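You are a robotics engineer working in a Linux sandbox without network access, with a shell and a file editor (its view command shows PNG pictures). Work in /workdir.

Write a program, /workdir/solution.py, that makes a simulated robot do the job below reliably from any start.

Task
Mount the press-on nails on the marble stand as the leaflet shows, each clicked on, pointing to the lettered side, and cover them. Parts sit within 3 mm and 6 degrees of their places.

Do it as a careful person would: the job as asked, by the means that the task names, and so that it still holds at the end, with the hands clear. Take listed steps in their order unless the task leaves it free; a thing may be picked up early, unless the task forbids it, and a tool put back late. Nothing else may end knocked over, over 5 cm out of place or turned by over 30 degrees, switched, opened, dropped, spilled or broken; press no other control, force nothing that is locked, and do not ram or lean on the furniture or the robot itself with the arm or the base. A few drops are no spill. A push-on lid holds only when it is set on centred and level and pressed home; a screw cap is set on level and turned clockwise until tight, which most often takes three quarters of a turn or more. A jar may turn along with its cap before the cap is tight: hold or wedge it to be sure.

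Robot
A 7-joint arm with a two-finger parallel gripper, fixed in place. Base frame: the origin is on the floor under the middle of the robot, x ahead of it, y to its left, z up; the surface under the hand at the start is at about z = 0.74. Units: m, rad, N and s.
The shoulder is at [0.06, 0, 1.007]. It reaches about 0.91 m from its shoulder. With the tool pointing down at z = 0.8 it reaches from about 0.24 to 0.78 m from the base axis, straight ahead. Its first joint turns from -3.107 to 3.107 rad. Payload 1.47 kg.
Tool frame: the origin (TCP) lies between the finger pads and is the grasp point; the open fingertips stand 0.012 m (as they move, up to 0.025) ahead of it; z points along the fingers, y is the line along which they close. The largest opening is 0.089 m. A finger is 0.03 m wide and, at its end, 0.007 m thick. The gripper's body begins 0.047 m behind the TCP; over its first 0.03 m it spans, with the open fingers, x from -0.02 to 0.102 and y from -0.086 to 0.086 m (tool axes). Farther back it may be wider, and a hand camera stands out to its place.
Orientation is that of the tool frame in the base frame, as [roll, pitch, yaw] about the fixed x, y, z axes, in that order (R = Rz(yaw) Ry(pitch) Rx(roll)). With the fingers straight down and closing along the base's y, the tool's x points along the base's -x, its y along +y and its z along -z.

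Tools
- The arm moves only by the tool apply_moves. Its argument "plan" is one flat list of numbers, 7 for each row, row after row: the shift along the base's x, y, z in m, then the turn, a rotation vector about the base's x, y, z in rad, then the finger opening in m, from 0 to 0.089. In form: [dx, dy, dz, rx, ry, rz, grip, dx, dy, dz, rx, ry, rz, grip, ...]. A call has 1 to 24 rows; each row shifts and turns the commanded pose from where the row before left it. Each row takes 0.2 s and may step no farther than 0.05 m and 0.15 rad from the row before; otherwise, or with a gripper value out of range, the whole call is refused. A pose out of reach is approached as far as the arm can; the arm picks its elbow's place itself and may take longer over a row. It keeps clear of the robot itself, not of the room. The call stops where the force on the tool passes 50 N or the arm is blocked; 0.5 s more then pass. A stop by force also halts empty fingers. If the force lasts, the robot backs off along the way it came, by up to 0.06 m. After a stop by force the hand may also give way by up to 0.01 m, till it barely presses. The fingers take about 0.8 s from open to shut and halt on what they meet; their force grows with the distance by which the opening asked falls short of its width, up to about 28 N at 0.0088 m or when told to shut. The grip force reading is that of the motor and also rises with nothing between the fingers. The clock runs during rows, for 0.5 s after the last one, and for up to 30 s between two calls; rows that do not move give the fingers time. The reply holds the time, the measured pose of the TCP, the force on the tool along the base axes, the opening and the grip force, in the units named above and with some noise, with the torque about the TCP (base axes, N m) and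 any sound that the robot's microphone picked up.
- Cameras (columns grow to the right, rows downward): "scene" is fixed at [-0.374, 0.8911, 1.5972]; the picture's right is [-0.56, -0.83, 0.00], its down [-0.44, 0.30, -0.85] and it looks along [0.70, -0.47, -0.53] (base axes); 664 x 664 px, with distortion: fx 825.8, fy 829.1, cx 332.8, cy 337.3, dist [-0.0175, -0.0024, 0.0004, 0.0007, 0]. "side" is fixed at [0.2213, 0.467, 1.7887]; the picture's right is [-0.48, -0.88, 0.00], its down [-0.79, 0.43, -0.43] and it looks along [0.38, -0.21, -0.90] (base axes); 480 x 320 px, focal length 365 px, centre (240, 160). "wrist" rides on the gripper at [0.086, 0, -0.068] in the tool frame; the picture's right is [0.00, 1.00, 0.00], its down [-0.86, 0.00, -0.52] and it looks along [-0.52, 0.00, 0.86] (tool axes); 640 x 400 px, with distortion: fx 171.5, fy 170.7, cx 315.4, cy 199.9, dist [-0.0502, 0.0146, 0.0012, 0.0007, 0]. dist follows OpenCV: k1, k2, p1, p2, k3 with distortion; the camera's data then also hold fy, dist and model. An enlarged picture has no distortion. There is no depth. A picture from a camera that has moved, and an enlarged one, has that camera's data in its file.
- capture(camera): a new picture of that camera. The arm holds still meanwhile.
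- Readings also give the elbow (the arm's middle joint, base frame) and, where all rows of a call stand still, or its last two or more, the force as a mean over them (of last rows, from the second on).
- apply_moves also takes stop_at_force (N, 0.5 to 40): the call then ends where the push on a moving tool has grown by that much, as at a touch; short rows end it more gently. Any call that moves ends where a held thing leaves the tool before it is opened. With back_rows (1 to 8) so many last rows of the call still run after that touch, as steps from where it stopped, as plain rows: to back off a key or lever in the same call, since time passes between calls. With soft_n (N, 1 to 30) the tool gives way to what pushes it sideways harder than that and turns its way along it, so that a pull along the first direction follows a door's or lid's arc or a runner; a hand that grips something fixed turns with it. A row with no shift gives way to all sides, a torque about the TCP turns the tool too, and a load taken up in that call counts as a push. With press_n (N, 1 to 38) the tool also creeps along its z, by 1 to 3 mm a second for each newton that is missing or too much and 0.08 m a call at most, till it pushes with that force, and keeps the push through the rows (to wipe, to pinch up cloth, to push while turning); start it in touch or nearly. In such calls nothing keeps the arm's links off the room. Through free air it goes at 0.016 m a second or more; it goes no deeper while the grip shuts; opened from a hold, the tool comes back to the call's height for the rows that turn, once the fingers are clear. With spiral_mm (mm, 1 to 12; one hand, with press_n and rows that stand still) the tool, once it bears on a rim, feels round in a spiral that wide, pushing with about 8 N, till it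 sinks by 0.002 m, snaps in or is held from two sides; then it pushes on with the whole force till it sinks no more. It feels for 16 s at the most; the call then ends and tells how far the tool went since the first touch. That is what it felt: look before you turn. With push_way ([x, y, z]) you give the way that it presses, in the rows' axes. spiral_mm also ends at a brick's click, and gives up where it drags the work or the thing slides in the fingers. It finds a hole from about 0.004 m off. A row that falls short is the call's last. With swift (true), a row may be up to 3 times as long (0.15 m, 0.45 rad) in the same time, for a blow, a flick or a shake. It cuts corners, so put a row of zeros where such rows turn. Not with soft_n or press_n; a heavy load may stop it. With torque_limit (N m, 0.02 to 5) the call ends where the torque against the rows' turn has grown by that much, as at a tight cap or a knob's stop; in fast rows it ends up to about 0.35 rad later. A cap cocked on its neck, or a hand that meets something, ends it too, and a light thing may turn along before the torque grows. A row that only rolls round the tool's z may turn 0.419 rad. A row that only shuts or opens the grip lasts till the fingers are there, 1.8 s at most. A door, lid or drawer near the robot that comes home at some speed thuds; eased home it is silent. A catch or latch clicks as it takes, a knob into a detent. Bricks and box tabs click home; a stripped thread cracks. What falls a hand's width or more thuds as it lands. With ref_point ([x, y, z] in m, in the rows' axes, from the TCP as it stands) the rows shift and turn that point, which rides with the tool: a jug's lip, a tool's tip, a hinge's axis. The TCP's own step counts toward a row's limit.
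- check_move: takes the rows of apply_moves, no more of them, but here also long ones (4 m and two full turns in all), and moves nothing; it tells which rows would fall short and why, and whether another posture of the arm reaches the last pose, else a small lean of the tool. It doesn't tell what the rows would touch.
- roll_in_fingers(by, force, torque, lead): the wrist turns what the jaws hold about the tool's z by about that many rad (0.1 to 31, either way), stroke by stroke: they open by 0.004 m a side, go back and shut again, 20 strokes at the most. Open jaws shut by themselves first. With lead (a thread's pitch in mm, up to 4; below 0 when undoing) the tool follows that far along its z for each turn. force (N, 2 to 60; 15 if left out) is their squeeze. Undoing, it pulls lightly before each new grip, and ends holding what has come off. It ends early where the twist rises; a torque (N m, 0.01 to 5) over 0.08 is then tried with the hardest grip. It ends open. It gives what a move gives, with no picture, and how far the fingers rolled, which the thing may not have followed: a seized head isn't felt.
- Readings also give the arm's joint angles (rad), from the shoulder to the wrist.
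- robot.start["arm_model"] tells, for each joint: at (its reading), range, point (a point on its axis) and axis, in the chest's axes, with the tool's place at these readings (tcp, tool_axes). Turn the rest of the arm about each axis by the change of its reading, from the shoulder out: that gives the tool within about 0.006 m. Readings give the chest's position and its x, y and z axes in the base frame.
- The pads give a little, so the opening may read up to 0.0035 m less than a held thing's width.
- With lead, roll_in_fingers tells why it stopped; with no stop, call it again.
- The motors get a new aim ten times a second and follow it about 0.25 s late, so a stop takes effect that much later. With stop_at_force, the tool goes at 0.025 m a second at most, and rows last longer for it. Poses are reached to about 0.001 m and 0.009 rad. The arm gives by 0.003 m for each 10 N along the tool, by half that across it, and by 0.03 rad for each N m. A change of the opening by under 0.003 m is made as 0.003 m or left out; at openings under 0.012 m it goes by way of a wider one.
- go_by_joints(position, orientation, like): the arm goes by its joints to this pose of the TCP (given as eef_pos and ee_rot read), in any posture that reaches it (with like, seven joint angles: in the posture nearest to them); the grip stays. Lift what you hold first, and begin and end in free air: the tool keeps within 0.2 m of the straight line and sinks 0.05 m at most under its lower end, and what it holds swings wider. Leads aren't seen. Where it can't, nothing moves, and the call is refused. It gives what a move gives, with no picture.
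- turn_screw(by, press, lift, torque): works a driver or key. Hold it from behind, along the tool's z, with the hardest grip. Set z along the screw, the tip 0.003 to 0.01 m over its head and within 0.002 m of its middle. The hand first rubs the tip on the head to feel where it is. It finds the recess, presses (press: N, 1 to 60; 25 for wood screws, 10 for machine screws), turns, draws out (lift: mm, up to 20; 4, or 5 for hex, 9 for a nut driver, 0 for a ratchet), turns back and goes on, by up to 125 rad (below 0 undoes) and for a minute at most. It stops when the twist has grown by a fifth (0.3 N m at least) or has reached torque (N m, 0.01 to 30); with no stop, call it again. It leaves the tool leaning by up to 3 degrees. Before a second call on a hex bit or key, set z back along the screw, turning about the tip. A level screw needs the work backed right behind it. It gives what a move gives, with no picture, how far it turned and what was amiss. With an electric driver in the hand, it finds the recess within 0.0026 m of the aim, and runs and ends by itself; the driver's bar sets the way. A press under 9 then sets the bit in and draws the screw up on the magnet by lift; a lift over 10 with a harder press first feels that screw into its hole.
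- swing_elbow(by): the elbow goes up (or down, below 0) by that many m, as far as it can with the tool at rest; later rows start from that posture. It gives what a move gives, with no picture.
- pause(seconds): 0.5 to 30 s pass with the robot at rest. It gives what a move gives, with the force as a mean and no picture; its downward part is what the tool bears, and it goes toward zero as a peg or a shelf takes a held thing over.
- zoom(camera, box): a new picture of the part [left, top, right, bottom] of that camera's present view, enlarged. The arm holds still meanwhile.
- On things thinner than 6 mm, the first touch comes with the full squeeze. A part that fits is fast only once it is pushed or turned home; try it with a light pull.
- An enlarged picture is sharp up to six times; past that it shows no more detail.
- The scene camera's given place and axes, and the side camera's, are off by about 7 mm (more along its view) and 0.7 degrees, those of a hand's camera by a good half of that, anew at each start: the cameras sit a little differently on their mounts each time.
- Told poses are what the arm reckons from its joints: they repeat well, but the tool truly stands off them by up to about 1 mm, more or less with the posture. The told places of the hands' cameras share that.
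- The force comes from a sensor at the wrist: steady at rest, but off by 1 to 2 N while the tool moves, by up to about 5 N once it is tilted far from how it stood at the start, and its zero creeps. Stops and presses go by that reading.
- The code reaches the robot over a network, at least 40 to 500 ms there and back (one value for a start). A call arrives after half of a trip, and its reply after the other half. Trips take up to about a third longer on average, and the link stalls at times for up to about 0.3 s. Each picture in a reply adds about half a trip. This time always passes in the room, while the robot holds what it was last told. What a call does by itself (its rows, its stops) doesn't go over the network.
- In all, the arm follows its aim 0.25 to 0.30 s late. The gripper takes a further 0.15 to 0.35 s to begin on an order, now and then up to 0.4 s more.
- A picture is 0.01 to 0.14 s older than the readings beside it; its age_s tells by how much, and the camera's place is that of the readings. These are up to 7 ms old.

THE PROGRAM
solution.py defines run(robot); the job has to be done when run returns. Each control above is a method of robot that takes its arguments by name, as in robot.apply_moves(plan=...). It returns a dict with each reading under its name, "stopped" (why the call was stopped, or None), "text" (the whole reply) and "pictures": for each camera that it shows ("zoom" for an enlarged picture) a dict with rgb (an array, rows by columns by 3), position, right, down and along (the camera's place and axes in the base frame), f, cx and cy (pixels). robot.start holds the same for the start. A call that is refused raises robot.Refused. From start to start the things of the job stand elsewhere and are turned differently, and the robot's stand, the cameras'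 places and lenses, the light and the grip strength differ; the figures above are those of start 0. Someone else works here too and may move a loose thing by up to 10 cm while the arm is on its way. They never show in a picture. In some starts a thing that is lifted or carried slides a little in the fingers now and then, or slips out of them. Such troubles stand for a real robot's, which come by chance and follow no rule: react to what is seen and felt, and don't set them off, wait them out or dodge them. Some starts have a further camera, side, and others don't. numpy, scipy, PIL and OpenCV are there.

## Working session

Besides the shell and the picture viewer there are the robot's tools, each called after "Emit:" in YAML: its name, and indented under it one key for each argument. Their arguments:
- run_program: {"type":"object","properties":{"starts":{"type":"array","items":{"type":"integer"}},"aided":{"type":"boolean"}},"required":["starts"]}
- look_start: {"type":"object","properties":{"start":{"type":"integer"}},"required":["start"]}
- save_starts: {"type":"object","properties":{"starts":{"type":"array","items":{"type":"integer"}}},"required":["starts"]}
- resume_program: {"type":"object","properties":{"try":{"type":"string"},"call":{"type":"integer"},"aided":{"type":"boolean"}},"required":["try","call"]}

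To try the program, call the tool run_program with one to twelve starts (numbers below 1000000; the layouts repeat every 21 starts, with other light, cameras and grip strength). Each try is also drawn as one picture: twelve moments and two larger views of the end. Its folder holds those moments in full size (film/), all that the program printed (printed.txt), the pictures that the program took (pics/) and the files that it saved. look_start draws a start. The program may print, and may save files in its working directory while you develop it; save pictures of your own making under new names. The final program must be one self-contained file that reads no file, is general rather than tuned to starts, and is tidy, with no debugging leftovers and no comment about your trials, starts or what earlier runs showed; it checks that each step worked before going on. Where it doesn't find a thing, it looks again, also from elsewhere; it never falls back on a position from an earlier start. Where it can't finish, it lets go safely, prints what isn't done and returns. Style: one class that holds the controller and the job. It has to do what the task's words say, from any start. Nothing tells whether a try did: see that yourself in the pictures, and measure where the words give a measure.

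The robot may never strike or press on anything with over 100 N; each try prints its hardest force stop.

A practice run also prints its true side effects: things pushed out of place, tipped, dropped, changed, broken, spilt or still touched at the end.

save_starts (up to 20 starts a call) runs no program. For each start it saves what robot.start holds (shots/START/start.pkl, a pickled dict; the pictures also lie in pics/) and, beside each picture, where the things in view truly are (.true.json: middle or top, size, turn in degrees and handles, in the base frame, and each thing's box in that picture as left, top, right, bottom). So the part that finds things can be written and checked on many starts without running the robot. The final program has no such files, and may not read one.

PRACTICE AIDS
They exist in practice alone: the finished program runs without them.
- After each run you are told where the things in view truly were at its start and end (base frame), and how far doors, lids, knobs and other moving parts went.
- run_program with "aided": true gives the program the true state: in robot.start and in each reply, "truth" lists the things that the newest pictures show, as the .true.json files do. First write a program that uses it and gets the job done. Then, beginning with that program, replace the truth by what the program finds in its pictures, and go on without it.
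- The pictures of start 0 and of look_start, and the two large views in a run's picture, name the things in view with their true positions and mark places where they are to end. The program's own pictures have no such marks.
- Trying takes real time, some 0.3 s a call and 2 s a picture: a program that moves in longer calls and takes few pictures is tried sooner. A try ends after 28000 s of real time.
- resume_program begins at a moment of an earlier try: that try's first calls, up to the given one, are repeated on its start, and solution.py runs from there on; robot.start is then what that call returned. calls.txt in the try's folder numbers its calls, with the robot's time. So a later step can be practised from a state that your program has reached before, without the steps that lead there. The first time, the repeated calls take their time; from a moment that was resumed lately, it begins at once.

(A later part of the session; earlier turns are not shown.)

```bash
cd /workdir; cat src/a_head.py src/b_motion.py
```

```text
"""Mounts five press-on nails on their marble stand and covers them.

Every part is located by fitting its known outline to enlarged pictures of the
hand camera.  Parts that lie tipped over or cannot be taken from straight above
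are first stood up in front of the stand.  Units are m, rad and N; shapes are
written in mm.
"""
from collections import Counter
from dataclasses import dataclass
from itertools import product
from types import SimpleNamespace as Record

import cv2
import numpy as np
from scipy.spatial.transform import Rotation

MM = 0.001
DEG = np.pi / 180
UP = np.array([0.0, 0.0, 1.0])

# Nails in the leaflet's order, thumb to little finger: length and width.
NAILS = {"red": (33, 15.8), "pink": (30, 13), "white": (32, 14), "purple": (30, 12.8), "blue": (26, 12)}
# Cross-sections of a shell: place along it, half width, arch (as shares) and ridge height.
SHELL = [(-.42, .22, .05, 15.8), (-.38, .36, .15, 15.7), (-.28, .495, .3, 16.2), (-.12, .5, .3, 16.6),
         (.04, .51, .31, 16.6), (.22, .45, .25, 16.3), (.38, .34, .14, 15.6), (.5, .2, .05, 14.9),
         (.58, .05, .01, 14.6)]
# Turned shapes as convex pieces of (radius, height).
SOCKET = [(5.85, 0), (6.25, .4), (6.25, 13.4)]
HOLDER = [[(9, 0), (9.85, .8), (9.85, 13.7), (6.1, 17.8)], [(6.1, 17.8), (6.1, 34)],
          [(8.1, 34), (8.85, 34.8), (8.85, 37.2), (8.1, 38)], [(3.25, 38), (3.25, 45), (2.25, 46)]]
KNOB = [(8, 66), (8, 84)]
MARBLE = (250, 80, 0, 20)
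PLATE = (220, 48, 20, 27)
BOARD = (280, 90, 0, 8)
COVER = (228, 56, 0, 66)
LEAFLET = (420, 297, 63 * DEG)
# Roll and pitch, in degrees, at which things come to rest on the flat, and at which they may lean on something.
RESTS = {"holder": [(0, 0), (92, 0)], "cover": [(0, 0)], **dict.fromkeys(
    NAILS, [(0, 0), (90, 0), (-90, 0), (132, 0), (-132, 0), (165, 0), (-165, 0), (0, -70), (0, 48)])}
PROPPED = {"holder": [(roll, 0) for roll in (20, 40, 65, 115, 140, 165)], "cover": [(20, 0), (45, 0), (70, 0), (90, 0)],
           **dict.fromkeys(NAILS, [(45, 0), (-45, 0), (180, 70), (180, -70), *product(range(-135, 181, 45), (-35, 35))])}
HOLE_PITCH = 44 * MM
SEATS = dict(zip(NAILS, range(-2, 3)), cover=0)
PEGS = [(55 * i, -12) for i in range(-2, 3)]
# Heights on the stand, in mm: of the foot of a seated thing, and of the rim on which it stops when it is set off centre.
FITS = {"holder": (20, 27), "cover": (20, 27), **dict.fromkeys(NAILS, (58, 66))}
# How far beside its seat a thing bears flat on that rim, along and across the stand.
RIM_SPOTS = {"holder": [(0, -14)], "cover": [], **dict.fromkeys(NAILS, [(4.7, 0)])}
SKIN = 1.5 * MM
# How far the joints give (rad for each N m), and the hand itself along and about its axes (m for each N, rad for each N m).
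JOINT_GIVE = np.repeat([1.2e-3, 1.85e-3], (4, 3))
HAND_GIVE = np.diag([0.15 * MM, 0.15 * MM, 0.3 * MM, 0.03, 0.03, 0.03])
# How far a told pose of the camera is off from one posture to the next.
SLACK = np.repeat([0.7 * MM, 0.12 * DEG], 3)
WIDE_OPEN = 0.089
# The elbow angle past which the arm gets in its own way.
FOLDED = 2.85
# Room between each open pad and a part, with its cost, and the leans that the hand can take just above a top.
ROOMS = ((6 * MM, 0.0), (3.5 * MM, 0.5), (2 * MM, 1.3))
LEANS = np.arange(-62, 39, 4) * DEG
# Colours as log(red / green) and log(blue / green), with the table top as the white balance's reference.
TABLE_TINT = np.array([0.91, 1.0, 0.935])
COLOURS = {"table": [(-.09, -.07), (-.09, .02)], "mat": [(-.25, .36), (-.14, .22), (-.05, .1)],
           "wood": [(.09, -.21), (.2, -.36)], "cloth": [(.14, .25)], "white": [(.035, -.03)],
           "holder": [(.03, -.47), (.22, -.58), (.35, -.9)], "red": [(.95, 0), (.7, -.2)], "pink": [(.4, .12)],
           "purple": [(.42, .58)], "blue": [(-.5, .44), (-.41, .35)], "dark": []}
# How things show in a picture: colours, thinnest stripe (mm), least and most area (square mm), height (mm).
LOOKS = {"cover": (["holder", "wood"], 2, 100, 700, 75), "holder": (["holder"], 2, 50, 2500, 22),
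         **{kind: ([kind], 1.5, 14, 700, 12) for kind in ("red", "purple", "pink", "blue")},
         "white": (["white"], 5, 50, 700, 10)}
MAP_STEP = 2 * MM
MAP_GRID = np.dstack(np.meshgrid(np.arange(0.1, 1.1, MAP_STEP), np.arange(-0.85, 0.85, MAP_STEP)))
CLASS = {name: index for index, name in enumerate(COLOURS)}


@dataclass(eq=False)
class Thing:
    """Something on the table: its origin is the middle of its foot, and a nail's x axis points to its tip."""
    kind: str
    name: str
    place: np.ndarray
    axes: np.ndarray
    share: float = 0.0
    lift: float = 0.0
    seat: int = None
    clicked: bool = False
    place_in_hand: np.ndarray = None
    axes_in_hand: np.ndarray = None


class Setback(Exception):
    """A step did not work and has to be tried afresh."""


def turn(vector):
    return Rotation.from_rotvec(vector).as_matrix()


def rotvec(matrix):
    return Rotation.from_matrix(matrix).as_rotvec()


def unit(vector):
    return vector / (np.linalg.norm(vector, axis=-1, keepdims=True) + 1e-12)


def heading(vector):
    return np.arctan2(vector[1], vector[0])


def wrap(angle):
    return (angle + np.pi) % (2 * np.pi) - np.pi


def level(yaw):
    return np.array([np.cos(yaw), np.sin(yaw), 0.0])


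def hand_axes(yaw, lean=0.0):
    """Fingers down, camera looking towards yaw; a positive lean lowers the camera's side."""
    return turn(yaw * UP) @ turn([0, -lean, 0]) @ np.diag([-1.0, 1.0, -1.0])


def fingertip(opening):
    """How far the fingertips stand ahead of the TCP."""
    return np.sqrt(0.055 ** 2 - ((opening - 0.017) / 2) ** 2) - 0.0299


def turned(profile, sides=40):
    angles = np.arange(sides) * 2 * np.pi / sides
    return np.array([[r * np.cos(a), r * np.sin(a), z] for r, z in profile for a in angles]) * MM


def cuboid(length, width, bottom, top):
    return np.array([[x * length, y * width, z] for x in (-.5, .5) for y in (-.5, .5) for z in (bottom, top)]) * MM


def shell(length, width):
    points = []
    for along, half, arch, ridge in SHELL:
        points += [[along * length, c * half * width, ridge - arch * width * c * c]
                   for c in (-1, -.75, -.4, 0, .4, .75, 1)]
        points += [[along * length, c * half * width, ridge - arch * width - .7] for c in (-.95, .95)]
    return np.array(points) * MM


def wires(*box):
    """The edges of a box, cut into short runs of ten points each."""
    points, runs = cuboid(*box), []
    for i, bit in product(range(8), (1, 2, 4)):
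        if not i & bit:
            count = round(np.linalg.norm(points[i | bit] - points[i]) / 0.028)
            runs.append(np.linspace(points[i], points[i | bit], 10 * count + 2)[1:-1].reshape(count, 10, 3))
    return np.vstack(runs)


def sheet(length, height, slope):
    return cuboid(length, 1, 0, height) @ turn([np.pi / 2 - slope, 0, 0])


def colour_table():
    """The nearest colour for each pair of log ratios, in steps of 0.01 from -1.28 on."""
    grid = np.moveaxis(np.mgrid[-128:128, -128:128], 0, -1) / 100
    owners, tints = zip(*[(CLASS[name], tint) for name in COLOURS for tint in COLOURS[name]])
    return np.array(owners, np.uint8)[np.linalg.norm(grid[:, :, None] - tints, axis=-1).argmin(-1)]


def disc(diameter):
    return cv2.getStructuringElement(cv2.MORPH_ELLIPSE, (int(diameter) // 2 * 2 + 1,) * 2)


def paint(mask, pixels, value=1):
    """Fills the convex hull of some pixels."""
    hull = cv2.convexHull(np.clip(pixels, -30000, 30000).astype(np.float32))
    return cv2.fillConvexPoly(mask, np.round(hull * 16).astype(np.int32), value, shift=4)


def pose(kind, place, axes):
    return Thing(kind, f"{kind} nail" if kind in NAILS else kind, np.array(place, float), np.array(axes, float))


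def tilt(thing):
    return np.arccos(np.clip(thing.axes[2, 2], -1, 1))


def corners(thing, pieces=None):
    """The points of each convex piece of a thing, in the base frame."""
    return [piece @ thing.axes.T + thing.place for piece in pieces or SHAPES[thing.kind]]


def rank(thing):
    """The leaflet's order: holders, nails, cover."""
    return {"holder": 0, "cover": 2}.get(thing.kind, 1)


def middle(thing):
    return thing.place + thing.axes[:, 2] * {"holder": 22, "cover": 75}.get(thing.kind, 10) * MM


NEAREST_COLOUR = colour_table()
COVER_WIRES = np.vstack([wires(228, 56, 0, 65), wires(225, 53, 0, 63.5)])
SHAPES = {colour: [shell(*size), turned(SOCKET)] for colour, size in NAILS.items()}
SHAPES.update(holder=[turned(piece) for piece in HOLDER], hole=[turned([(10.5, PLATE[3])])],
              stand=[cuboid(*PLATE)], board=[cuboid(*BOARD)],
              cover=[turned(KNOB, 8)], case=[cuboid(*COVER)], marble=[cuboid(*MARBLE)],
              leaflet=[sheet(*LEAFLET)], fingertips=[cuboid(1, 12.4, -8, 0) + (14.5 * MM, 0, fingertip(0))])


class NailDisplay:
    """The arm's controller and the job."""

    def __init__(self, robot):
        self.robot = robot
        start = robot.start
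        model, chest = start["arm_model"], np.array(start["chest position"])
        self.arm = Record(at=np.array(model["at"]), points=np.array(model["point"]) + chest,
                          axes=unit(np.array(model["axis"])), tcp=np.array(model["tcp"]) + chest,
                          tool=Rotation.from_matrix(np.transpose(model["tool_axes"])).as_matrix(),
                          low=np.array(model["range"])[:, 0], high=np.array(model["range"])[:, 1])
        self.shoulder = self.arm.points[0]
        self.grip = min(start["width"], WIDE_OPEN)
        self.held = self.ignored = None
        self.snapped = False
        self.task, self.failures = None, Counter()
        self.chance = np.random.default_rng(0)
        self.read(start)
        self.lens = start["pictures"]["wrist"]
        self.mount_place = self.axes.T @ (self.lens["position"] - self.tcp)
        self.mount_axes = self.axes.T @ self.camera_axes(self.lens)
        self.mount_error = np.zeros(6)
        self.balance = self.dim = self.table_top = None
        self.table, self.haze = 0.74, 0
        self.calibrated = self.stand_moved = self.reviewed = False
        self.stand = self.cover = self.leaflet = self.last_seen = None
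        self.parts, self.boards, self.clutter = [], [], []

    # ---- Kinematics and clearance

    def forward(self, joints):
        """Tool pose, joint points and joint axes for rows of joint angles."""
        arm = self.arm
        axes, shift = np.tile(np.eye(3), (len(joints), 1, 1)), np.zeros((len(joints), 3))
        points, directions = [], []
        for i in range(7):
            points.append(axes @ arm.points[i] + shift)
            directions.append(axes @ arm.axes[i])
            axes = axes @ turn(np.outer(joints[:, i] - arm.at[i], arm.axes[i]))
            shift = points[-1] - axes @ arm.points[i]
        return axes @ arm.tcp + shift, axes @ arm.tool, np.stack(points, 1), np.stack(directions, 1)

    def inverse(self, tcp, axes, seeds, rounds=30):
        """Joint angles near the seeds for tool poses, and by how much they miss."""
        joints = np.array(seeds, float)
        low, high = self.arm.low + 0.1, self.arm.high - 0.1
        low[3], low[6], high[6] = 0.6, -9, 9
        for _ in range(rounds):
            at, now, points, directions = self.forward(joints)
            miss = np.c_[tcp - at, 0.25 * rotvec(axes @ now.transpose(0, 2, 1))]
            jacobian = np.concatenate([np.cross(directions, at[:, None] - points), 0.25 * directions], 2)
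            normal = jacobian.transpose(0, 2, 1) @ jacobian + 3e-4 * np.eye(6)
            step = (jacobian @ np.linalg.solve(normal, miss[..., None]))[..., 0]
            joints = np.clip(joints + step / np.maximum(1, np.abs(step).max(1, keepdims=True) / 0.35), low, high)
        return joints, np.linalg.norm(miss, axis=1)

    def compliance(self):
        """How the tool shifts and turns under the force and the torque that it bears."""
        tcp, axes, points, directions = (part[0] for part in self.forward(self.joints[None]))
        jacobian, both = np.c_[np.cross(directions, tcp - points), directions].T, np.kron(np.eye(2), axes)
        return (jacobian * JOINT_GIVE) @ jacobian.T + both @ HAND_GIVE @ both.T

    def postures(self, tcp, axes):
        """The best posture for each tool pose and its cost, which is infinite where there is none."""
        swings = (-1.3, -0.7, 0, 0.7, 1.3)
        count = len(swings) + 1
        seeds = np.array([row for p in tcp for row in [self.joints] + [
            [heading(p - self.shoulder) + 1.2 * k, -0.1 - 0.5 * abs(k), -0.9 * k, 1.9, -0.5 * k, 1.4, 0]
            for k in swings]])
        tcp, axes = np.repeat(tcp, count, 0), np.repeat(axes, count, 0)
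        rest = self.forward(seeds)[1].transpose(0, 2, 1) @ axes
        seeds[:, 6] += np.arctan2(rest[:, 1, 0] - rest[:, 0, 1], rest[:, 0, 0] + rest[:, 1, 1])
        joints, miss = self.inverse(tcp, axes, seeds)
        joints[:, 6] = wrap(joints[:, 6])
        elbow = self.forward(joints)[2][:, 3, 2]
        margin = np.minimum(joints - self.arm.low, self.arm.high - joints).min(1)
        gap = self.arm_clearance(joints, self.solids())
        cost = (0.15 * np.abs(joints - self.joints).sum(1) + 10 * np.maximum(0, 0.45 - margin)
                + 3 * np.maximum(0, 1.0 - joints[:, 3]) + 8 * np.maximum(0, joints[:, 3] - FOLDED + 0.35)
                + 3 * np.maximum(0, 0.5 - np.abs(joints[:, 5]))
                + 6 * np.maximum(0, self.shoulder[2] + 0.17 - elbow) + 60 * np.maximum(0, 0.03 - gap))
        cost[(miss > 1 * MM) | (margin < 0.2) | (joints[:, 3] > FOLDED) | (gap < 5 * MM)] = np.inf
        best = cost.reshape(-1, count).argmin(1) + np.arange(0, len(cost), count)
        return joints[best], cost[best]

    @staticmethod
    def solid(thing, length, width, bottom, top, rounding=0, offset=(0, 0)):
        """A box with rounded upright edges that rides with a thing."""
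        centre = thing.place + thing.axes @ np.array([*offset, (bottom + top) / 2]) * MM
        return Record(axes=thing.axes, centre=centre, rounding=rounding * MM,
                      half=np.array([length, width, top - bottom]) * MM / 2)

    def scenery(self):
        """The tall things that have no part in the job."""
        if self.leaflet is None:
            return []
        sloping = pose("leaflet", self.leaflet.place, self.leaflet.axes @ turn([LEAFLET[2] - np.pi / 2, 0, 0]))
        return self.clutter + [self.solid(sloping, LEAFLET[0] + 6, 170, -60, LEAFLET[1] + 3, offset=(0, 83))]

    def floors(self):
        """What parts may rest on, with the tops set low, since fingertips work close above them."""
        boxes = [(pose("table", self.table * UP, np.eye(3)), (5000, 5000, 0, self.haze))]
        boxes += [(board, BOARD) for board in self.boards]
        boxes += [(self.stand, box) for box in (MARBLE, PLATE) if self.stand]
        return [self.solid(thing, *box[:2], -500, box[3] - SKIN / MM) for thing, box in boxes]

    def obstacles(self, without=None):
        """What the hand must not brush."""
        found = self.scenery()
        nails = [part.place for part in self.parts if part.kind in NAILS and part.seat is None]
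        if nails and self.boards:
            board = min(self.boards, key=lambda board: np.linalg.norm(nails - board.place, axis=1).min())
            found += [self.solid(board, 6.5, 6.5, 0, 15, 3.2, peg) for peg in PEGS]
        return found + [solid for thing in self.things() if thing not in (without, self.held, self.ignored)
                        for solid in self.bulk(thing)]

    def bulk(self, thing):
        if thing.kind == "cover":
            return [self.solid(thing, *COVER), self.solid(thing, 16, 16, 66, 84, 8)]
        if thing.kind == "holder":
            return [self.solid(thing, 20, 20, 0, 38, 10), self.solid(thing, 7, 7, 38, 46, 3.5)]
        length, width = NAILS[thing.kind]
        return [self.solid(thing, 13, 13, 0, 14, 6.5), self.solid(thing, length, width, 11, 17, 5, (0.08 * length, 0))]

    def solids(self, without=None):
        return self.floors() + self.obstacles(without)

    def things(self):
        return self.parts + [self.cover] * bool(self.cover)

    def floor(self, points):
        """The height of what lies under points."""
        height = np.full(points.shape[:-1], self.table)
        for solid in self.floors()[1:]:
            over = (np.abs((points - solid.centre) @ solid.axes) < solid.half - MM)[..., :2].all(-1)
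            height[over] = np.maximum(height[over], solid.centre[2] + solid.half[2] + SKIN)
        return height

    @staticmethod
    def distance(points, solids):
        """Signed distance from each point to the nearest solid."""
        nearest = np.full(points.shape[:-1], 1.0)
        flat = points.reshape(-1, 3)
        middle = flat.mean(0)
        spread = np.linalg.norm(flat - middle, axis=1).max()
        for solid in solids:
            if np.linalg.norm(solid.centre - middle) > spread + np.linalg.norm(solid.half) + 0.12:
                continue
            x, y, z = np.moveaxis(np.abs((points - solid.centre) @ solid.axes) - solid.half, -1, 0)
            x, y = x + solid.rounding, y + solid.rounding
            side = np.hypot(np.maximum(x, 0), np.maximum(y, 0)) + np.minimum(np.maximum(x, y), 0) - solid.rounding
            nearest = np.minimum(nearest, np.hypot(np.maximum(side, 0), np.maximum(z, 0))
                                 + np.minimum(np.maximum(side, z), 0))
        return nearest

    @staticmethod
    def hand_balls(opening):
        """Balls (x, y, z, radius in the tool frame) that cover the fingers, the body and the camera."""
        half, tip = opening / 2 / MM, fingertip(opening) / MM
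        balls = []
        for side in (-1, 1):
            balls += [(x, side * (half + y), tip, 0) for x in np.linspace(-15, 15, 9) for y in (0, 3.5, 7)]
            balls += [(x, side * (half + 3.5), tip - z, 3.5) for x in (-12, 12) for z in range(5, 40, 6)]
            balls += [(x, side * (half + 9), tip - z, 4.5) for x in (-4, 4) for z in (12, 20, 28)]
            balls += [(0, side * (half + y), tip - z, r) for y, z, r in ((7, 42, 13), (23, 54, 13), (38, 65, 13))]
        balls += [(0, y, z, r) for y in (-26, 0, 26) for z, r in ((-68, 30), (-95, 34), (-125, 39))]
        balls += [(-41, y, z, 17) for y in (-9, 9) for z in (-89, -107)]
        balls += [(91, 0, -78, 23), (68, 0, -96, 13), (48, 0, -110, 13), (0, 0, -170, 58)]
        return np.array(balls) * MM

    def hand_clearance(self, tcp, axes, opening, solids, load=None):
        """The least gap round the hand, and round the points that it carries, for each tool pose."""
        balls = self.hand_balls(opening)
        if load is not None:
            balls = np.vstack([balls, np.c_[load, np.zeros(len(load))]])
        points = balls[:, :3] @ axes.transpose(0, 2, 1) + tcp[:, None]
        return (self.distance(points, solids) - balls[:, 3]).min(1)

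    def arm_clearance(self, joints, solids):
        """The least gap round the forearm and the wrist for each posture."""
        tcp, axes, points, _ = self.forward(joints)
        balls = [points[:, 3] + (points[:, 4] - points[:, 3]) * share for share in np.linspace(0, 1, 7)]
        balls += [tcp - axes[:, :, 2] * back for back in (0.21, 0.25)]
        return (self.distance(np.stack(balls, 1), solids) - 0.062).min(1)

    def load(self):
        """Points on the held thing, in the tool frame."""
        thing = self.held
        if thing is None:
            return None
        if thing.kind == "cover":
            points = np.array([[x, y, z] for x in np.linspace(-114, 114, 20) for y in (-28, 28) for z in (0, 66)]) * MM
        else:
            points = np.vstack(SHAPES[thing.kind])[::3]
        return points @ thing.axes_in_hand.T + thing.place_in_hand

    # ---- Motion

    def read(self, reply):
        self.tcp = np.array(reply["eef_pos"], float)
        self.axes = Rotation.from_euler("xyz", reply["ee_rot"]).as_matrix()
        self.joints = np.array(reply["joint angles"], float)
        self.width = reply["width"]
        self.wrench = np.r_[reply["ft_force"], reply["moment"]]
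        self.stopped = reply["stopped"]
        self.snapped |= any(sound in str(reply.get("heard")) for sound in ("snap", "click"))
        thing = self.held
        if thing is not None:
            thing.axes, thing.place = self.axes @ thing.axes_in_hand, self.tcp + self.axes @ thing.place_in_hand
            if self.width < 5 * MM:
                raise self.lose(thing, "slipped out of the fingers")

    def settle(self):
        self.read(self.robot.pause(seconds=0.5))

    def rows(self, shift, twist=(0, 0, 0), count=1, **options):
        """Shifts and turns the commanded pose in equal rows; tells whether they all ran."""
        row = [float(value) for value in (*np.divide(shift, count), *np.divide(twist, count), self.grip)]
        for done in range(0, count, 24):
            self.read(self.robot.apply_moves(plan=row * min(24, count - done), **options))
            if self.stopped:
                return False
        return True

    def move(self, tcp, axes=None, step=0.02, **options):
        """Goes in a straight line; tells whether it got there without a stop."""
        shift = tcp - self.tcp
        twist = np.zeros(3) if axes is None else rotvec(axes @ self.axes.T)
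        count = int(np.ceil(max(np.linalg.norm(shift) / step, np.linalg.norm(twist) / 0.1, 1)))
        return self.rows(shift, twist, count, **options)

        self.grip = float(np.clip(opening, 0, WIDE_OPEN))
        self.rows((0, 0, 0))

    def reach(self, tcp, axes=None, within=0.6 * MM):
        """Goes a short way in free air and takes out what the joints' friction leaves over."""
        for _ in range(3):
            if not self.move(tcp, axes, stop_at_force=6) and np.linalg.norm(tcp - self.tcp) > 3 * MM:
                raise Setback("the hand met something on its way")
            self.settle()
            if np.linalg.norm((tcp - self.tcp) * (1, 1, 0.5)) < within:
                break

    def rise(self, height):
        self.move(self.tcp + height * UP, step=0.012)

    def stand_clear(self, opening):
        """Rises as far as the fingers need to move freely, and sets them."""
        spots = self.tcp + np.arange(0, 0.2, 0.01)[:, None] * UP
        axes, solids = np.array([self.axes] * len(spots)), self.solids()
        gap = np.min([self.hand_clearance(spots, axes, span, solids) for span in np.linspace(self.width, opening, 4)], 0)
        self.move(spots[np.minimum(gap, 0.012).argmax()], step=0.012)
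        self.set_grip(opening)

    def feel_down(self, depth, force=2.5, step=MM):
        """Goes straight down till the hand meets something; tells whether it did."""
        goal, met = self.tcp[2] - depth, None
        while self.tcp[2] > goal + 0.3 * MM:
            if self.move(np.r_[self.tcp[:2], goal], step=step, stop_at_force=force):
                self.settle()
                return False
            self.settle()
            if met is not None and met - self.tcp[2] < 0.6 * MM:
                break
            met = self.tcp[2]
        return True

    def route(self, tcp, axes, joints, height, inward):
        """Postures that lead to a pose: up to a height, across (bowed towards the base) and down."""
        start, end = self.tcp.copy(), np.array(tcp)
        start[2], end[2] = max(start[2], height), max(end[2], height)
        change = np.abs(joints - self.joints)
        hops = int(np.ceil(max(change[:6].max() / 0.5, change[6] / 1.5, np.linalg.norm(end - start) / 0.15,
                               3 if inward else 1)))
        share = np.linspace(0, 1, hops + 1)[:, None]
        seeds = self.joints + share * (joints - self.joints)
        seeds[:, 6] = np.clip(seeds[:, 6], self.arm.low[6] + 0.3, self.arm.high[6] - 0.3)
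        places = start + share * (end - start)
        places[:, :2] -= inward * np.sin(np.pi * share) * unit(places[:, :2] - self.shoulder[:2])
        radial = places[:, :2] - self.shoulder[:2]
        places[1:-1, :2] += (unit(radial) * np.maximum(0, 0.27 - np.linalg.norm(radial, axis=1))[:, None])[1:-1]
        at, turns, points, _ = self.forward(seeds)
        wrist = places + points[:, 5] - at - self.shoulder
        places[1:-1] += (unit(wrist + 0.1 * UP) * np.maximum(0, 0.29 - np.linalg.norm(wrist, axis=1))[:, None])[1:-1]
        path = self.inverse(places, turns, seeds, 15)[0]
        return np.vstack([self.joints, path, joints])

    def route_clearance(self, path, solids):
        """The least gap along a route, less what its two ends lack of a comfortable one."""
        fine = np.vstack([np.linspace(a, b, 7) for a, b in zip(path, path[1:])])
        tcp, axes = self.forward(fine)[:2]
        gap = np.minimum(self.hand_clearance(tcp, axes, self.grip if self.held is None else self.width, solids,
                                             self.load()), self.arm_clearance(fine, solids))
        wanted = np.full(len(gap), 0.018)
        wanted[:7], wanted[-7:] = min(0.018, gap[0] - 2 * MM), min(0.018, gap[-1] - 2 * MM)
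        if np.abs(path[1:-1, 6]).max() > self.arm.high[6] - 0.04 or path[2:-2, 3].max(initial=0) > FOLDED:
            return -1.0
        return (gap - wanted).min()

    def travel(self, tcp, axes, joints=None):
        """Goes to a pose in free air by the lowest clear route."""
        if joints is None:
            found, cost = self.postures(tcp[None], axes[None])
            if not np.isfinite(cost[0]):
                raise Setback("a pose is out of reach")
            joints = found[0]
        solids = self.solids()
        lowest = min(self.tcp[2], tcp[2])
        routes = (self.route(tcp, axes, joints, lowest + rise, inward)
                  for rise in (0, 0.02, 0.04, 0.06, 0.09, 0.13, 0.18, 0.25) for inward in (0, 0.1))
        path = next((path for path in routes if self.route_clearance(path, solids) >= 0), None)
        if path is None:
            self.retreat()
            raise Setback("no clear route was found")
        places, turns = self.forward(path)[:2]
        places[-1], turns[-1] = tcp, axes
        for i in range(1, len(path)):
            if i < len(path) - 1 and min(np.abs(path[i] - ends).max() for ends in (self.joints, joints)) < 0.03:
                continue
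            if not self.hop(places[i], turns[i], path[i]):
                self.retreat()
                raise Setback("the arm was held up on its way")

    def hop(self, tcp, axes, joints):
        """Goes a short way by the joints or, if that is refused, in a straight line; tells whether it got there."""
        try:
            self.read(self.robot.go_by_joints(
                position=tcp.tolist(), orientation=Rotation.from_matrix(axes).as_euler("xyz").tolist(),
                like=np.clip(joints, self.arm.low, self.arm.high).tolist()))
        except self.robot.Refused:
            self.move(tcp, axes)
        return not self.stopped and np.linalg.norm(tcp - self.tcp) < 0.015

    def retreat(self):
        """Lifts the hand up and away from the shoulder, and unbends the arm there."""
        outward = unit((self.tcp - self.shoulder) * (1, 1, 0))
        self.rise(max(0.0, self.table + 0.16 - self.tcp[2]))
        spot = np.r_[self.shoulder[:2], self.table + 0.24] + 0.47 * outward
        self.move(spot)
        yaws = np.arange(0, 360, 45) * DEG
        axes = np.array([hand_axes(yaw) for yaw in yaws])
        joints, cost = self.postures(np.array([spot] * len(axes)), axes)
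        self.hop(spot, axes[cost.argmin()], joints[cost.argmin()])
```

```bash
cd /workdir; cat src/c_camera.py src/d_vision.py src/e_survey.py
```

```text
    # ---- Pictures

    @staticmethod
    def camera_axes(picture):
        return Rotation.from_matrix(np.transpose([picture[key] for key in ("right", "down", "along")])).as_matrix()

    def picture(self, target, reach):
        """An enlarged picture of the hand camera that shows this much above and below a point."""
        lens = self.lens
        height, width = lens["rgb"].shape[:2]
        seen = (self.axes @ self.mount_axes).T @ (target - self.tcp - self.axes @ self.mount_place)
        ray = seen[:2] / max(seen[2], 0.02)
        k1, k2 = lens.get("dist", (0, 0))[:2]
        centre = ray * (1 + k1 * (ray @ ray) + k2 * (ray @ ray) ** 2) * lens["f"] + (lens["cx"], lens["cy"])
        half = np.clip(lens["f"] * reach / max(seen[2], 0.02), height / 12, height / 2) * np.array([width / height, 1])
        centre = np.clip(centre, half, (width, height) - half)
        box = [int(round(value)) for value in (*(centre - half), *(centre + half))]
        shot = self.robot.zoom(camera="wrist", box=box)["pictures"]["zoom"]
        return self.view(shot, self.tcp, self.axes, self.width)

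    def view(self, shot, tcp, axes, opening):
        rgb = np.asarray(shot["rgb"], np.float32)
        return Record(rgb=rgb, soft=cv2.GaussianBlur(np.sqrt(rgb), (0, 0), 1.0), f=shot["f"],
                      centre=np.array([shot["cx"], shot["cy"]]), place=np.array(shot["position"], float),
                      axes=self.camera_axes(shot), tcp=tcp, tool=axes, opening=opening, classes=None, anchor=None,
                      slack=np.zeros(6))

    def eye(self, view):
        """Where the camera truly stood."""
        error = self.mount_error + view.slack
        return view.place + view.axes @ error[:3], view.axes @ cv2.Rodrigues(error[3:])[0]

    def project(self, view, points):
        place, axes = self.eye(view)
        seen = (points - place) @ axes
        return seen[..., :2] / np.maximum(seen[..., 2:], 0.01) * view.f + view.centre

    def ground_point(self, view, pixels, height):
        """Where the rays through pixels meet a level plane."""
        place, axes = self.eye(view)
        flat = (np.asarray(pixels, float) - view.centre) / view.f
        rays = np.concatenate([flat, np.ones_like(flat[..., :1])], -1) @ axes.T
        return place + rays * (height - place[2]) / np.minimum(rays[..., 2:], -0.05)

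    def camera_pose(self, target, yaw, slant, distance, above=0.0):
        """The tool pose that sees a point at a slant from the vertical, so far above the picture's middle."""
        pitch = np.arctan2(-self.mount_axes[0, 2], self.mount_axes[2, 2])
        axes = hand_axes(yaw, slant + above - pitch)
        sight = level(yaw) * np.sin(slant) - UP * np.cos(slant)
        return target - distance * sight - axes @ self.mount_place, axes

    def face(self, target, distance, slants=(30, 45), yaws=None, above=0.0):
        """Brings the camera to a clear view of a point."""
        yaws = np.arange(0, 360, 20) * DEG if yaws is None else yaws
        choices = [(yaw, slant * DEG, far, 0.4 * rank + 12 * (far - distance)) for yaw in yaws
                   for rank, slant in enumerate(slants) for far in (distance, distance + 0.04, distance + 0.09)]
        tcp, axes = map(np.array, zip(*(self.camera_pose(target, *choice[:3], above) for choice in choices)))
        eyes = tcp + axes @ self.mount_place
        sight = target + unit(eyes - target)[:, None] * np.arange(0.012, 0.12, 0.006)[:, None]
        hidden = np.maximum(0, 0.008 - self.distance(sight, self.solids()[1:])).max(1)
        cost = np.array([choice[3] for choice in choices]) + 300 * hidden
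        clear = np.flatnonzero(self.hand_clearance(tcp, axes, self.grip, self.solids()) > 0.02)
        if len(clear):
            joints, effort = self.postures(tcp[clear], axes[clear])
            total = cost[clear] + effort
            if np.isfinite(total.min()):
                best = total.argmin()
                self.travel(tcp[clear[best]], axes[clear[best]], joints[best])
                self.settle()
                return
        raise Setback("no clear view was found")

    def sidestep(self):
        """Shifts the camera for the second picture of a pair."""
        spots = self.tcp + np.array([0.06 * side * self.axes[:, 1] + rise * UP for rise in (0.01, 0.05) for side in (1, -1)])
        axes, solids = np.array([self.axes] * len(spots)), self.solids()
        joints, miss = self.inverse(spots, axes, [self.joints] * len(spots))
        gap = np.minimum(self.hand_clearance(spots, axes, self.grip, solids), self.arm_clearance(joints, solids))
        free = (gap > 0.012) & (miss < MM)
        if not free.any():
            raise Setback("there was no room for a second picture")
        self.move(spots[free.argmax()])
        self.settle()

    def tiles(self):
        """Overlapping pictures of all the table that is in reach, from other places after a search in vain."""
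        side = 1 if self.tcp[1] >= 0 else -1
        for radius, slant, yaw in [(0.68, 30, a) for a in (44, 15, -15, -44)] + [(0.37, 8, a) for a in (-40, 0, 40)]:
            if self.failures["search"]:
                radius, slant, yaw = np.array([radius, slant, 1.25 * yaw]) + self.chance.uniform(-1, 1, 3) * (0.06, 8, 12)
            yaw *= side * DEG
            target = np.r_[self.shoulder[:2], self.table] + radius * level(yaw)
            try:
                self.face(target, 0.36 / np.cos(slant * DEG), (slant,), yaw + np.array([0, -10, 10]) * DEG, 20 * DEG)
            except Setback as setback:
                print(f"A view is left out: {setback}.")
            yield self.picture(target, 0.18)


    # ---- Colours

    def set_balance(self, views):
        """Takes the pale green table top as the reference for colour and brightness."""
        pixels = np.vstack([view.rgb[::6, ::6].reshape(-1, 3) for view in views]) + 1
        tint = np.log(pixels[:, [0, 2]] / pixels[:, 1:2])
        greenish = (tint.sum(1) < -0.06) & (tint[:, 0] < 0.05) & (tint[:, 1] < 0.1)
        table = pixels[np.linalg.norm(tint - np.median(tint[greenish], 0), axis=1) < 0.04]
        self.balance = (TABLE_TINT / np.median(table / table[:, 1:2], 0)).astype(np.float32)
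        self.dim = 0.5 * np.median(table[:, 1])

    def classes(self, view):
        """The colour class of each pixel."""
        if view.classes is None:
            rgb = cv2.GaussianBlur(view.rgb * self.balance, (0, 0), 1.0)
            tone = np.log(rgb + 8)
            red, blue = (np.clip(100 * (tone[..., i] - tone[..., 1]) + 128.5, 0, 255).astype(np.uint8) for i in (0, 2))
            view.classes = NEAREST_COLOUR[red, blue]
            view.classes[(view.classes == CLASS["white"]) & (rgb[..., 1] < self.dim)] = CLASS["dark"]
        return view.classes

    def coloured(self, view, colours):
        return np.isin(self.classes(view), [CLASS[name] for name in colours])

    def silhouette(self, view, pieces):
        mask = np.zeros(view.rgb.shape[:2], np.uint8)
        place, axes = self.eye(view)
        for piece in pieces:
            depth = (piece - place) @ axes[:, 2] - 0.03
            front, back = piece[depth > 0, None], piece[None, depth <= 0]
            share = depth[depth > 0, None] / (depth[depth > 0, None] - depth[None, depth <= 0])
            if len(front):
                paint(mask, self.project(view, np.vstack([front[:, 0], *(front + (back - front) * share[..., None])])))
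        return mask

    @staticmethod
    def fingers(view):
        half, tip = view.opening / 2 / MM, fingertip(view.opening) / MM
        shape = np.array([(x, half + y, tip + z) for x in (-16, 16)
                          for y, z in ((0, 1), (9, 1), (0, -40), (24, -40), (52, -70))]) * MM
        return [(shape * (1, side, 1)) @ view.tool.T + view.tcp for side in (-1, 1)]

    def known(self, without=None):
        return [thing for thing in self.things() + [self.leaflet] if thing is not without]

    def sightings(self, view):
        """Patches that have the colour and the size of a part and do not belong to a known thing."""
        place, axes = self.eye(view)
        centre = self.ground_point(view, np.array(view.rgb.shape[1::-1]) / 2, self.table)
        scale = view.f * MM / ((centre - place) @ axes[:, 2])
        taken = [piece for thing in self.known() for piece in corners(thing)]
        taken = self.silhouette(view, self.fingers(view)) | cv2.dilate(self.silhouette(view, taken), disc(3 * scale))
        found = []
        for kind, (colours, thin, least, most, height) in LOOKS.items():
            mask = (self.coloured(view, colours) & (taken == 0)).astype(np.uint8)
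            if kind == "white":
                mask[cv2.dilate(self.pale_ground(view), disc(6 * scale)) > 0] = 0
            mask = cv2.morphologyEx(cv2.morphologyEx(mask, cv2.MORPH_OPEN, disc(thin * scale)),
                                    cv2.MORPH_CLOSE, disc(5 * scale))
            _, _, stats, centres = cv2.connectedComponentsWithStats(mask)
            for area, pixel in zip(stats[1:, cv2.CC_STAT_AREA], centres[1:]):
                point = self.ground_point(view, pixel, self.table + height * MM)
                area = area * ((point - place) @ axes[:, 2] / view.f / MM) ** 2
                fringe = kind in NAILS and any(other.kind in NAILS and other.kind != kind and other.area > 0.1 * area
                                               and np.linalg.norm(other.place - point) < 0.018 for other in found)
                if least < area < most and not fringe and self.on_table(point) > 0.012 \
                        and self.distance(point, self.scenery()) > -0.005:
                    found.append(Record(kind=kind, place=point, eye=place, ray=unit(point - place), area=area))
        return found

    def pale_ground(self, view):
        """Where the marble or a glare on the cover could be taken for something white."""
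        stand = self.stand
        mask = self.silhouette(view, corners(stand, [cuboid(*MARBLE), cuboid(*PLATE)]))
        mask[self.silhouette(view, corners(stand, [cuboid(*PLATE[:2], PLATE[3], PLATE[3])])) > 0] = 0
        mask |= self.silhouette(view, corners(stand, [SHAPES["hole"][0] + (i * HOLE_PITCH, 0, 0) for i in range(-2, 3)]))
        if self.cover:
            mask |= self.silhouette(view, corners(self.cover, [cuboid(*COVER[:2], COVER[3], COVER[3])]))
        return mask

    def on_table(self, point):
        """How far inside the table's edge a point lies."""
        return cv2.pointPolygonTest(self.table_top, (float(point[0]), float(point[1])), True)

    # ---- Outlines

    def outline(self, view, thing):
        """Points on a thing's outline in a picture, their pixels and the outline's normals there."""
        place, axes = self.eye(view)
        hulls = []
        for piece in corners(thing):
            pixels = self.project(view, piece)
            order = cv2.convexHull(pixels.astype(np.float32), returnPoints=False)[:, 0]
            sides = np.roll(pixels[order], -1, 0) - pixels[order]
            hulls.append((piece[order], pixels[order], sides, unit(sides[:, ::-1] * (1, -1))))
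        towards = thing.axes[:, 2] * np.sign((place - thing.place) @ thing.axes[:, 2])
        found = []
        for points, pixels, sides, normals in hulls:
            lengths = np.linalg.norm(sides, axis=1)
            marks = np.r_[0, np.cumsum(lengths)]
            along = np.arange(1.5, marks[-1], 3)
            i = np.searchsorted(marks, along) - 1
            j, share, depth = (i + 1) % len(points), (along - marks[i]) / lengths[i], (points - place) @ axes[:, 2]
            spots = pixels[i] + sides[i] * share[:, None]
            share = share * depth[i] / (share * depth[i] + (1 - share) * depth[j])
            points = points[i] + (points[j] - points[i]) * share[:, None]
            free = np.ones(len(i), bool)
            for piece, (_, others, _, outward) in zip(corners(thing), hulls):
                outside = ((spots + 2 * normals[i]) @ outward.T - (others * outward).sum(1)).max(1) > 0
                free &= outside | (points @ towards > (piece @ towards).max() + 2.5 * MM)
            found.append(np.c_[points, spots, normals[i]][free])
        found = np.vstack(found)
        found = found[((found[:, 3:5] > 8) & (found[:, 3:5] < np.array(view.rgb.shape[1::-1]) - 8)).all(1)]
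        at = found[:, 4].astype(int), found[:, 3].astype(int)
        beside = np.abs((found[:, :3] - view.tcp) @ view.tool[:, 1]) > view.opening / 2 + MM
        hidden = (self.silhouette(view, self.fingers(view))[at] > 0) & beside & (thing.kind != "fingertips")
        if self.held and self.held.kind != thing.kind:
            hidden |= cv2.dilate(self.silhouette(view, corners(self.held)), disc(9))[at] > 0
        return np.split(found[~hidden], [3, 5], 1)

    @staticmethod
    def edges(view, pixels, normals, reach, faintest):
        """How far along each normal the best edge lies, and whether there is one."""
        steps = np.arange(-reach, reach + 1)
        path = (pixels[:, None] + steps[:, None] * normals[:, None]).astype(np.float32)
        slope = np.gradient(cv2.remap(view.soft, path[..., 0], path[..., 1], cv2.INTER_LINEAR,
                                      borderMode=cv2.BORDER_REPLICATE), axis=1)
        grey = slope.mean(2, keepdims=True)
        strength = np.sqrt((grey ** 2).sum(2) + 6 * ((slope - grey) ** 2).sum(2))
        best = (strength * np.exp(-0.5 * (steps / (0.8 * reach)) ** 2))[:, 1:-1].argmax(1) + 1
        before, peak, after = (strength[np.arange(len(best)), best + k] for k in (-1, 0, 1))
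        fine = np.clip(0.5 * (before - after) / np.minimum(before - 2 * peak + after, -1e-6), -1, 1)
        return steps[best] + fine, (peak > faintest) & (peak >= np.maximum(before, after))

    def fit(self, thing, views, play, reaches=(12, 8, 5, 4), frame=np.eye(3), calibrate=False, faintest=0.08):
        """Moves a thing till its outline lies on edges; returns the share of the outline that does.

        play is how far it may be off: three shifts in mm and three turns in degrees, along the frame's axes.
        To calibrate is to correct the camera's mount too, while the slack given to a picture is taken up as far as
        it can be.  A picture with an anchor shows that part of the hand instead, and only tells of the mount.
        """
        play, gone = np.r_[np.multiply(play[:3], MM), np.multiply(play[3:], DEG)], np.zeros(6)
        if calibrate:
            play = np.concatenate([play, np.repeat([4 * MM, DEG], 3)] + [SLACK * view.slack.any() for view in views])
            gone = np.concatenate([gone, gone] + [view.slack / SLACK for view in views])
        for reach in reaches:
            rows, misses, total = [np.zeros((0, len(play)))], [np.zeros(0)], 0
            for i, view in enumerate(views):
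                points, pixels, normals = self.outline(view, view.anchor or thing)
                if len(points):
                    offsets, seen = self.edges(view, pixels, normals, reach, faintest)
                    place, axes = self.eye(view)
                    pull = np.c_[normals * view.f, -((pixels - view.centre) * normals).sum(1)] @ axes.T
                    pull /= ((points - place) @ axes[:, 2])[:, None]
                    row = np.c_[pull @ frame, np.cross(points - thing.place, pull) @ frame] * (view.anchor is None)
                    if calibrate:
                        camera = np.c_[-pull @ view.axes, -np.cross(points - place, pull) @ axes]
                        row = np.c_[row, camera, np.kron(np.eye(len(views))[i], camera)]
                    rows.append(row[seen] * play)
                    misses.append(offsets[seen])
                    total += len(points)
            rows, misses, step = np.vstack(rows), np.concatenate(misses), np.zeros(len(play))
            for softness in (reach / 2, reach / 3, reach / 4, reach / 5):
                weights = 0.15 / (1 + ((misses - rows @ step) / softness) ** 2)
                step = np.linalg.solve(rows.T @ (rows * weights[:, None]) + np.eye(len(play)),
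                                       rows.T @ (weights * misses) - gone)
            gone += step
            change = (step * play).reshape(-1, 6)
            thing.place = thing.place + frame @ change[0, :3]
            thing.axes = turn(frame @ change[0, 3:]) @ thing.axes
            if calibrate:
                self.mount_error = self.mount_error + change[1]
                for view, slack in zip(views, change[2:]):
                    view.slack = view.slack + slack
        return (np.abs(misses - rows @ step) < 1.5).sum() / max(total, 40)

    def refit(self, thing, view, play, frame, span=2):
        """The best of several fits that begin to each side of a thing's known pose, at steps of span mm."""
        starts = [way for way in product(range(-2, 3), repeat=2) if 0 in way or span > 2]
        guesses = [pose(thing.kind, thing.place + frame[:, :2] @ start * span * MM, thing.axes) for start in starts]
        for guess in guesses:
            guess.share = self.fit(guess, [view], play, (12, 8, 6, 5, 4), frame)
        return max(guesses, key=lambda guess: guess.share - 0.03 * np.linalg.norm(guess.place - thing.place) / span / MM)

    def likeness(self, view, thing, evidence):
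        """A map of how well a thing's colours match a picture, by the pixel at which its middle is set."""
        shrink, masks = evidence
        half = 40
        origin = self.project(view, middle(thing))
        stencil = np.zeros((2 * half + 1, 2 * half + 1, 2), np.float32)
        socket = (0, 1) if thing.kind in NAILS and thing.kind != "white" else (2, 0)
        layers = [((self.project(view, piece) - origin) * shrink + half, socket if i else (2, 0))
                  for i, piece in enumerate(corners(thing))]
        for pixels, value in layers[::-1 if (self.eye(view)[0] - thing.place) @ thing.axes[:, 2] > 0 else 1]:
            paint(stencil, pixels, value)
        return cv2.matchTemplate(cv2.copyMakeBorder(masks, *[half] * 4, cv2.BORDER_CONSTANT), stencil, cv2.TM_CCORR)

    def recognise(self, kind, near, views, known=(), attitude=None, rests=RESTS):
        """The pose of a thing that pictures show near a point, with the share of its outline that they bear out.

        Where its attitude is given, so is its height, and one picture is enough.
        """
        if attitude is None:
            attitudes = [Rotation.from_euler("xyz", (roll, pitch, yaw), degrees=True).as_matrix()
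                         for roll, pitch in rests[kind]
                         for yaw in (range(0, 360, 15) if kind in NAILS or roll else (0,))]
            grid, play = np.mgrid[-18:19:1.5, -18:19:1.5, -24:25:2], (6, 6, 6, 20, 20, 20)
        else:
            attitudes, grid, play = [attitude], np.mgrid[-12:13:0.75, -12:13:0.75, :1], (6, 6, 0, 0, 0, 10)
        grid = grid.reshape(3, -1).T * MM + near
        windows, guides = [], []
        for view in views:
            place, axes = self.eye(view)
            shrink = 1.5 / MM * ((near - place) @ axes[:, 2]) / view.f
            corner = self.project(view, near) * shrink - 72
            white = self.coloured(view, ["white"])
            white |= self.coloured(view, ["dark"]) & (
                cv2.morphologyEx(white.astype(np.uint8), cv2.MORPH_CLOSE, disc(6 / shrink)) > 0)
            masks = np.dstack([white if kind == "white" else self.coloured(view, LOOKS[kind][0]), white])
            masks[self.silhouette(view, [piece for thing in known for piece in corners(thing)]) > 0] = False
            pale = cv2.dilate(self.pale_ground(view), disc(1 / shrink)) > 0
            vague = masks & np.dstack([pale & (kind == "white"), pale])
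            masks &= ~vague
            guide = masks[..., 0] | (masks[..., 1] & (kind in NAILS))
            guide = cv2.morphologyEx(guide.astype(np.float32), cv2.MORPH_CLOSE, disc(2 / shrink))
            guides.append(Record(**{**vars(view), "soft": np.dstack([cv2.GaussianBlur(3 * guide, (0, 0), 2)] * 3)}))
            masks = cv2.warpAffine((masks + 0.45 * vague - 0.4).astype(np.float32), np.c_[np.eye(2) * shrink, -corner],
                                   (144, 144))
            windows.append((view, (shrink, masks), corner))

        def scores(thing, points):
            total = 0
            for view, evidence, corner in windows:
                at = np.clip(self.project(view, points) * evidence[0] - corner + 0.5, 0, 143).astype(int)
                total = total + self.likeness(view, thing, evidence)[at[:, 1], at[:, 0]]
            return total

        def sunk(thing):
            return (self.table - np.vstack(corners(thing))[:, 2].min()) / MM - 3

        guesses = []
        for axes in attitudes:
            guess = pose(kind, near, axes)
            guess.place += near - middle(guess)
            found = scores(guess, grid) - 50 * np.maximum(0, sunk(guess) + (near[2] - grid[:, 2]) / MM)
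            guess.place, guess.score = guess.place + grid[found.argmax()] - near, found.max()
            guesses.append(guess)
        guesses.sort(key=lambda guess: -guess.score)
        rests = {tuple(guess.axes[2].round(2)): guess for guess in guesses[::-1]}.values() if kind == "white" else ()
        guesses = [pose(kind, guess.place, guess.axes) for guess in dict.fromkeys([*guesses[:5], *rests]) for _ in range(2)]
        for rank, guess in enumerate(guesses):
            if rank % 2 == 0:
                self.fit(guess, guides, play, (24, 16, 10))
            guess.share = self.fit(guess, views, play, (14, 10, 8, 6, 5, 4)[2 - 2 * (rank % 2):])
            guess.share -= 0.06 * max(0, sunk(guess))
            guess.score = scores(guess, middle(guess)[None])[0]
        most = max(1.0, *(guess.score for guess in guesses))
        return max(guesses, key=lambda guess: guess.share + guess.score / most)

    def face_cover(self, cover, span):
        """Turns the clear cover about its knob, by up to so many degrees, till its faint edges match a new picture."""
        view = self.picture(cover.place + 0.03 * UP, 0.095)
        shade = cv2.GaussianBlur(np.log(view.rgb.mean(2) + 5), (0, 0), 1.2)
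        slopes = np.dstack([cv2.Sobel(shade, -1, 1, 0), cv2.Sobel(shade, -1, 0, 1)]) / 8
        slopes[self.silhouette(view, self.fingers(view)) > 0] = 0
        for yaws, shifts in ((np.arange(-span, span, 0.5), (-1.5, 0, 1.5)), (np.arange(-10, 11) / 10, np.arange(-8, 9) / 5)):
            yaw, shift = np.array(list(product(yaws, shifts))).T
            axes = turn(np.outer(yaw * DEG, UP)) @ cover.axes
            places = cover.place + axes[:, :, 1] * shift[:, None] * MM
            pixels = self.project(view, COVER_WIRES.reshape(-1, 3) @ axes.transpose(0, 2, 1) + places[:, None])
            slope = cv2.remap(slopes, pixels.astype(np.float32), None, cv2.INTER_LINEAR).reshape(len(axes), -1, 10, 2)
            normal = unit((pixels[:, 9::10] - pixels[:, ::10])[..., ::-1] * (1, -1))
            strength = np.linalg.norm(slope, axis=-1).mean(2)
            agreement = (slope.mean(2) * normal).sum(-1) / (strength + 0.002)
            score = ((agreement ** 2 - 0.15) * (strength > 0) / (1 + (strength / 0.05) ** 2)).mean(1)
            cover.place, cover.axes = places[score.argmax()], axes[score.argmax()]
        cover.share = min(cover.share, 4 * score.max())

    # ---- The lie of the table

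    def overhead(self, views, height, weights):
        """A map, seen from straight above, of the weights of the colours that pictures show at a height."""
        values = np.array([weights.get(name, 0) for name in COLOURS], np.float32)
        ground = np.dstack([MAP_GRID, np.full(MAP_GRID.shape[:2], self.table + height * MM)])
        total, count = np.zeros((2, *ground.shape[:2]), np.float32)
        for view in views:
            pixels = self.project(view, ground).astype(np.float32)
            open_view = 1 - self.silhouette(view, self.fingers(view)).astype(np.float32)
            total += cv2.remap(values[self.classes(view)] * open_view, pixels, None, cv2.INTER_LINEAR)
            count += cv2.remap(open_view, pixels, None, cv2.INTER_LINEAR)
        return total / np.maximum(count, 1)

    def search_map(self, kind, chart, boxes, yaws):
        """Where a pattern of boxes (length, width, offset across, weight) matches a map best, and how well."""
        size = int(max(box[0] for box in boxes) * MM / MAP_STEP * 0.6) + 10
        padded = cv2.copyMakeBorder(chart, size, size, size, size, cv2.BORDER_CONSTANT)
        best = -np.inf, None
        for yaw in yaws:
            axes = turn((yaw - 90) * DEG * UP)
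            stencil = np.zeros((2 * size + 1,) * 2, np.float32)
            for length, width, offset, weight in boxes:
                points = (cuboid(length, width, 0, 0) + (0, offset * MM, 0)) @ axes.T
                paint(stencil, points[:, :2] / MAP_STEP + size, weight)
            _, score, _, (column, row) = cv2.minMaxLoc(cv2.matchTemplate(padded, stencil / np.abs(stencil).sum(),
                                                                         cv2.TM_CCORR))
            if score > best[0]:
                best = score, pose(kind, [*MAP_GRID[row, column], self.table], axes)
        return best

    @staticmethod
    def patches(chart, least):
        """The outlines of the patches of a map that cover at least so many square metres."""
        outlines = cv2.findContours((chart > 0.5).astype(np.uint8), cv2.RETR_EXTERNAL, cv2.CHAIN_APPROX_SIMPLE)[0]
        return [MAP_GRID[outline[:, 0, 1], outline[:, 0, 0]].astype(np.float32) for outline in outlines
                if cv2.contourArea(outline) * MAP_STEP ** 2 > least]

    def map_stand(self, views):
        """Finds the stand; its y axis points away from the lettered side, which faces the robot."""
        chart = self.overhead(views, MARBLE[3], {"white": 1, "dark": 1})
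        score, stand = self.search_map("marble", chart, [(MARBLE[0] + 50, MARBLE[1] + 50, 0, -1), (*MARBLE[:2], 0, 1)],
                                       range(-90, 90, 4))
        if score < 0.25 or self.on_table(stand.place) < 0:
            raise Setback("the stand was not found")
        self.fit(stand, views, (8, 8, 0, 0, 0, 3), (10, 6))
        stand = pose("stand", stand.place, stand.axes)
        self.fit(stand, views, (4, 4, 0, 0, 0, 2), (10, 8, 6, 4), calibrate=not self.calibrated)
        self.place_stand(stand)

    def place_stand(self, stand):
        """Takes a new pose for the stand, and for all that sits on it."""
        for thing in self.things():
            if thing.seat is not None:
                twist = stand.axes @ self.stand.axes.T
                thing.place, thing.axes = stand.place + twist @ (thing.place - self.stand.place), twist @ thing.axes
        self.stand = stand

    def map_table(self, views):
        """Finds the table's edges and the large things that the hand has to keep clear of."""
        chart = cv2.morphologyEx(self.overhead(views, 0, {"table": 1, "mat": 1}), cv2.MORPH_OPEN, disc(9))
        self.table_top = cv2.convexHull(max(self.patches(chart, 0), key=cv2.contourArea))
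        inside = paint(np.zeros(chart.shape, np.float32), (self.table_top[:, 0] - MAP_GRID[0, 0]) / MAP_STEP)
        self.clutter, self.boards = [], []
        for patch in self.patches(self.overhead(views, 0, {"cloth": 2}) * inside, 0.003):
            centre, (length, width), yaw = cv2.minAreaRect(patch)
            heap = pose("cloth", [*centre, self.table], turn(yaw * DEG * UP))
            self.clutter.append(self.solid(heap, length / MM, width / MM, 0, 85, 0.3 * min(length, width) / MM))
        chart = self.overhead(views, BOARD[3], {"wood": 1, "holder": 1}) * inside
        for _ in range(2):
            score, board = self.search_map("board", chart, [(BOARD[0] + 20, BOARD[1] + 20, 0, -1), (*BOARD[:2], 0, 1)],
                                           range(-90, 90, 4))
            if score > 0.45:
                self.fit(board, views, (6, 6, 0, 0, 0, 3), (8, 5, 4))
                self.boards.append(board)
                paint(chart, (corners(board)[0][:, :2] - MAP_GRID[0, 0]) / MAP_STEP, 0)
        chart = self.overhead(views, 0, {"white": 1, "dark": 1, "table": -1}) * inside
        _, self.leaflet = self.search_map("leaflet", chart, [(LEAFLET[0] + 60, 60, 0, -1), (LEAFLET[0], 30, 15, 1)],
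                                          range(-45, 46, 3))
        self.fit(self.leaflet, views, (10, 10, 0, 0, 0, 3), (10, 6, 4))
```

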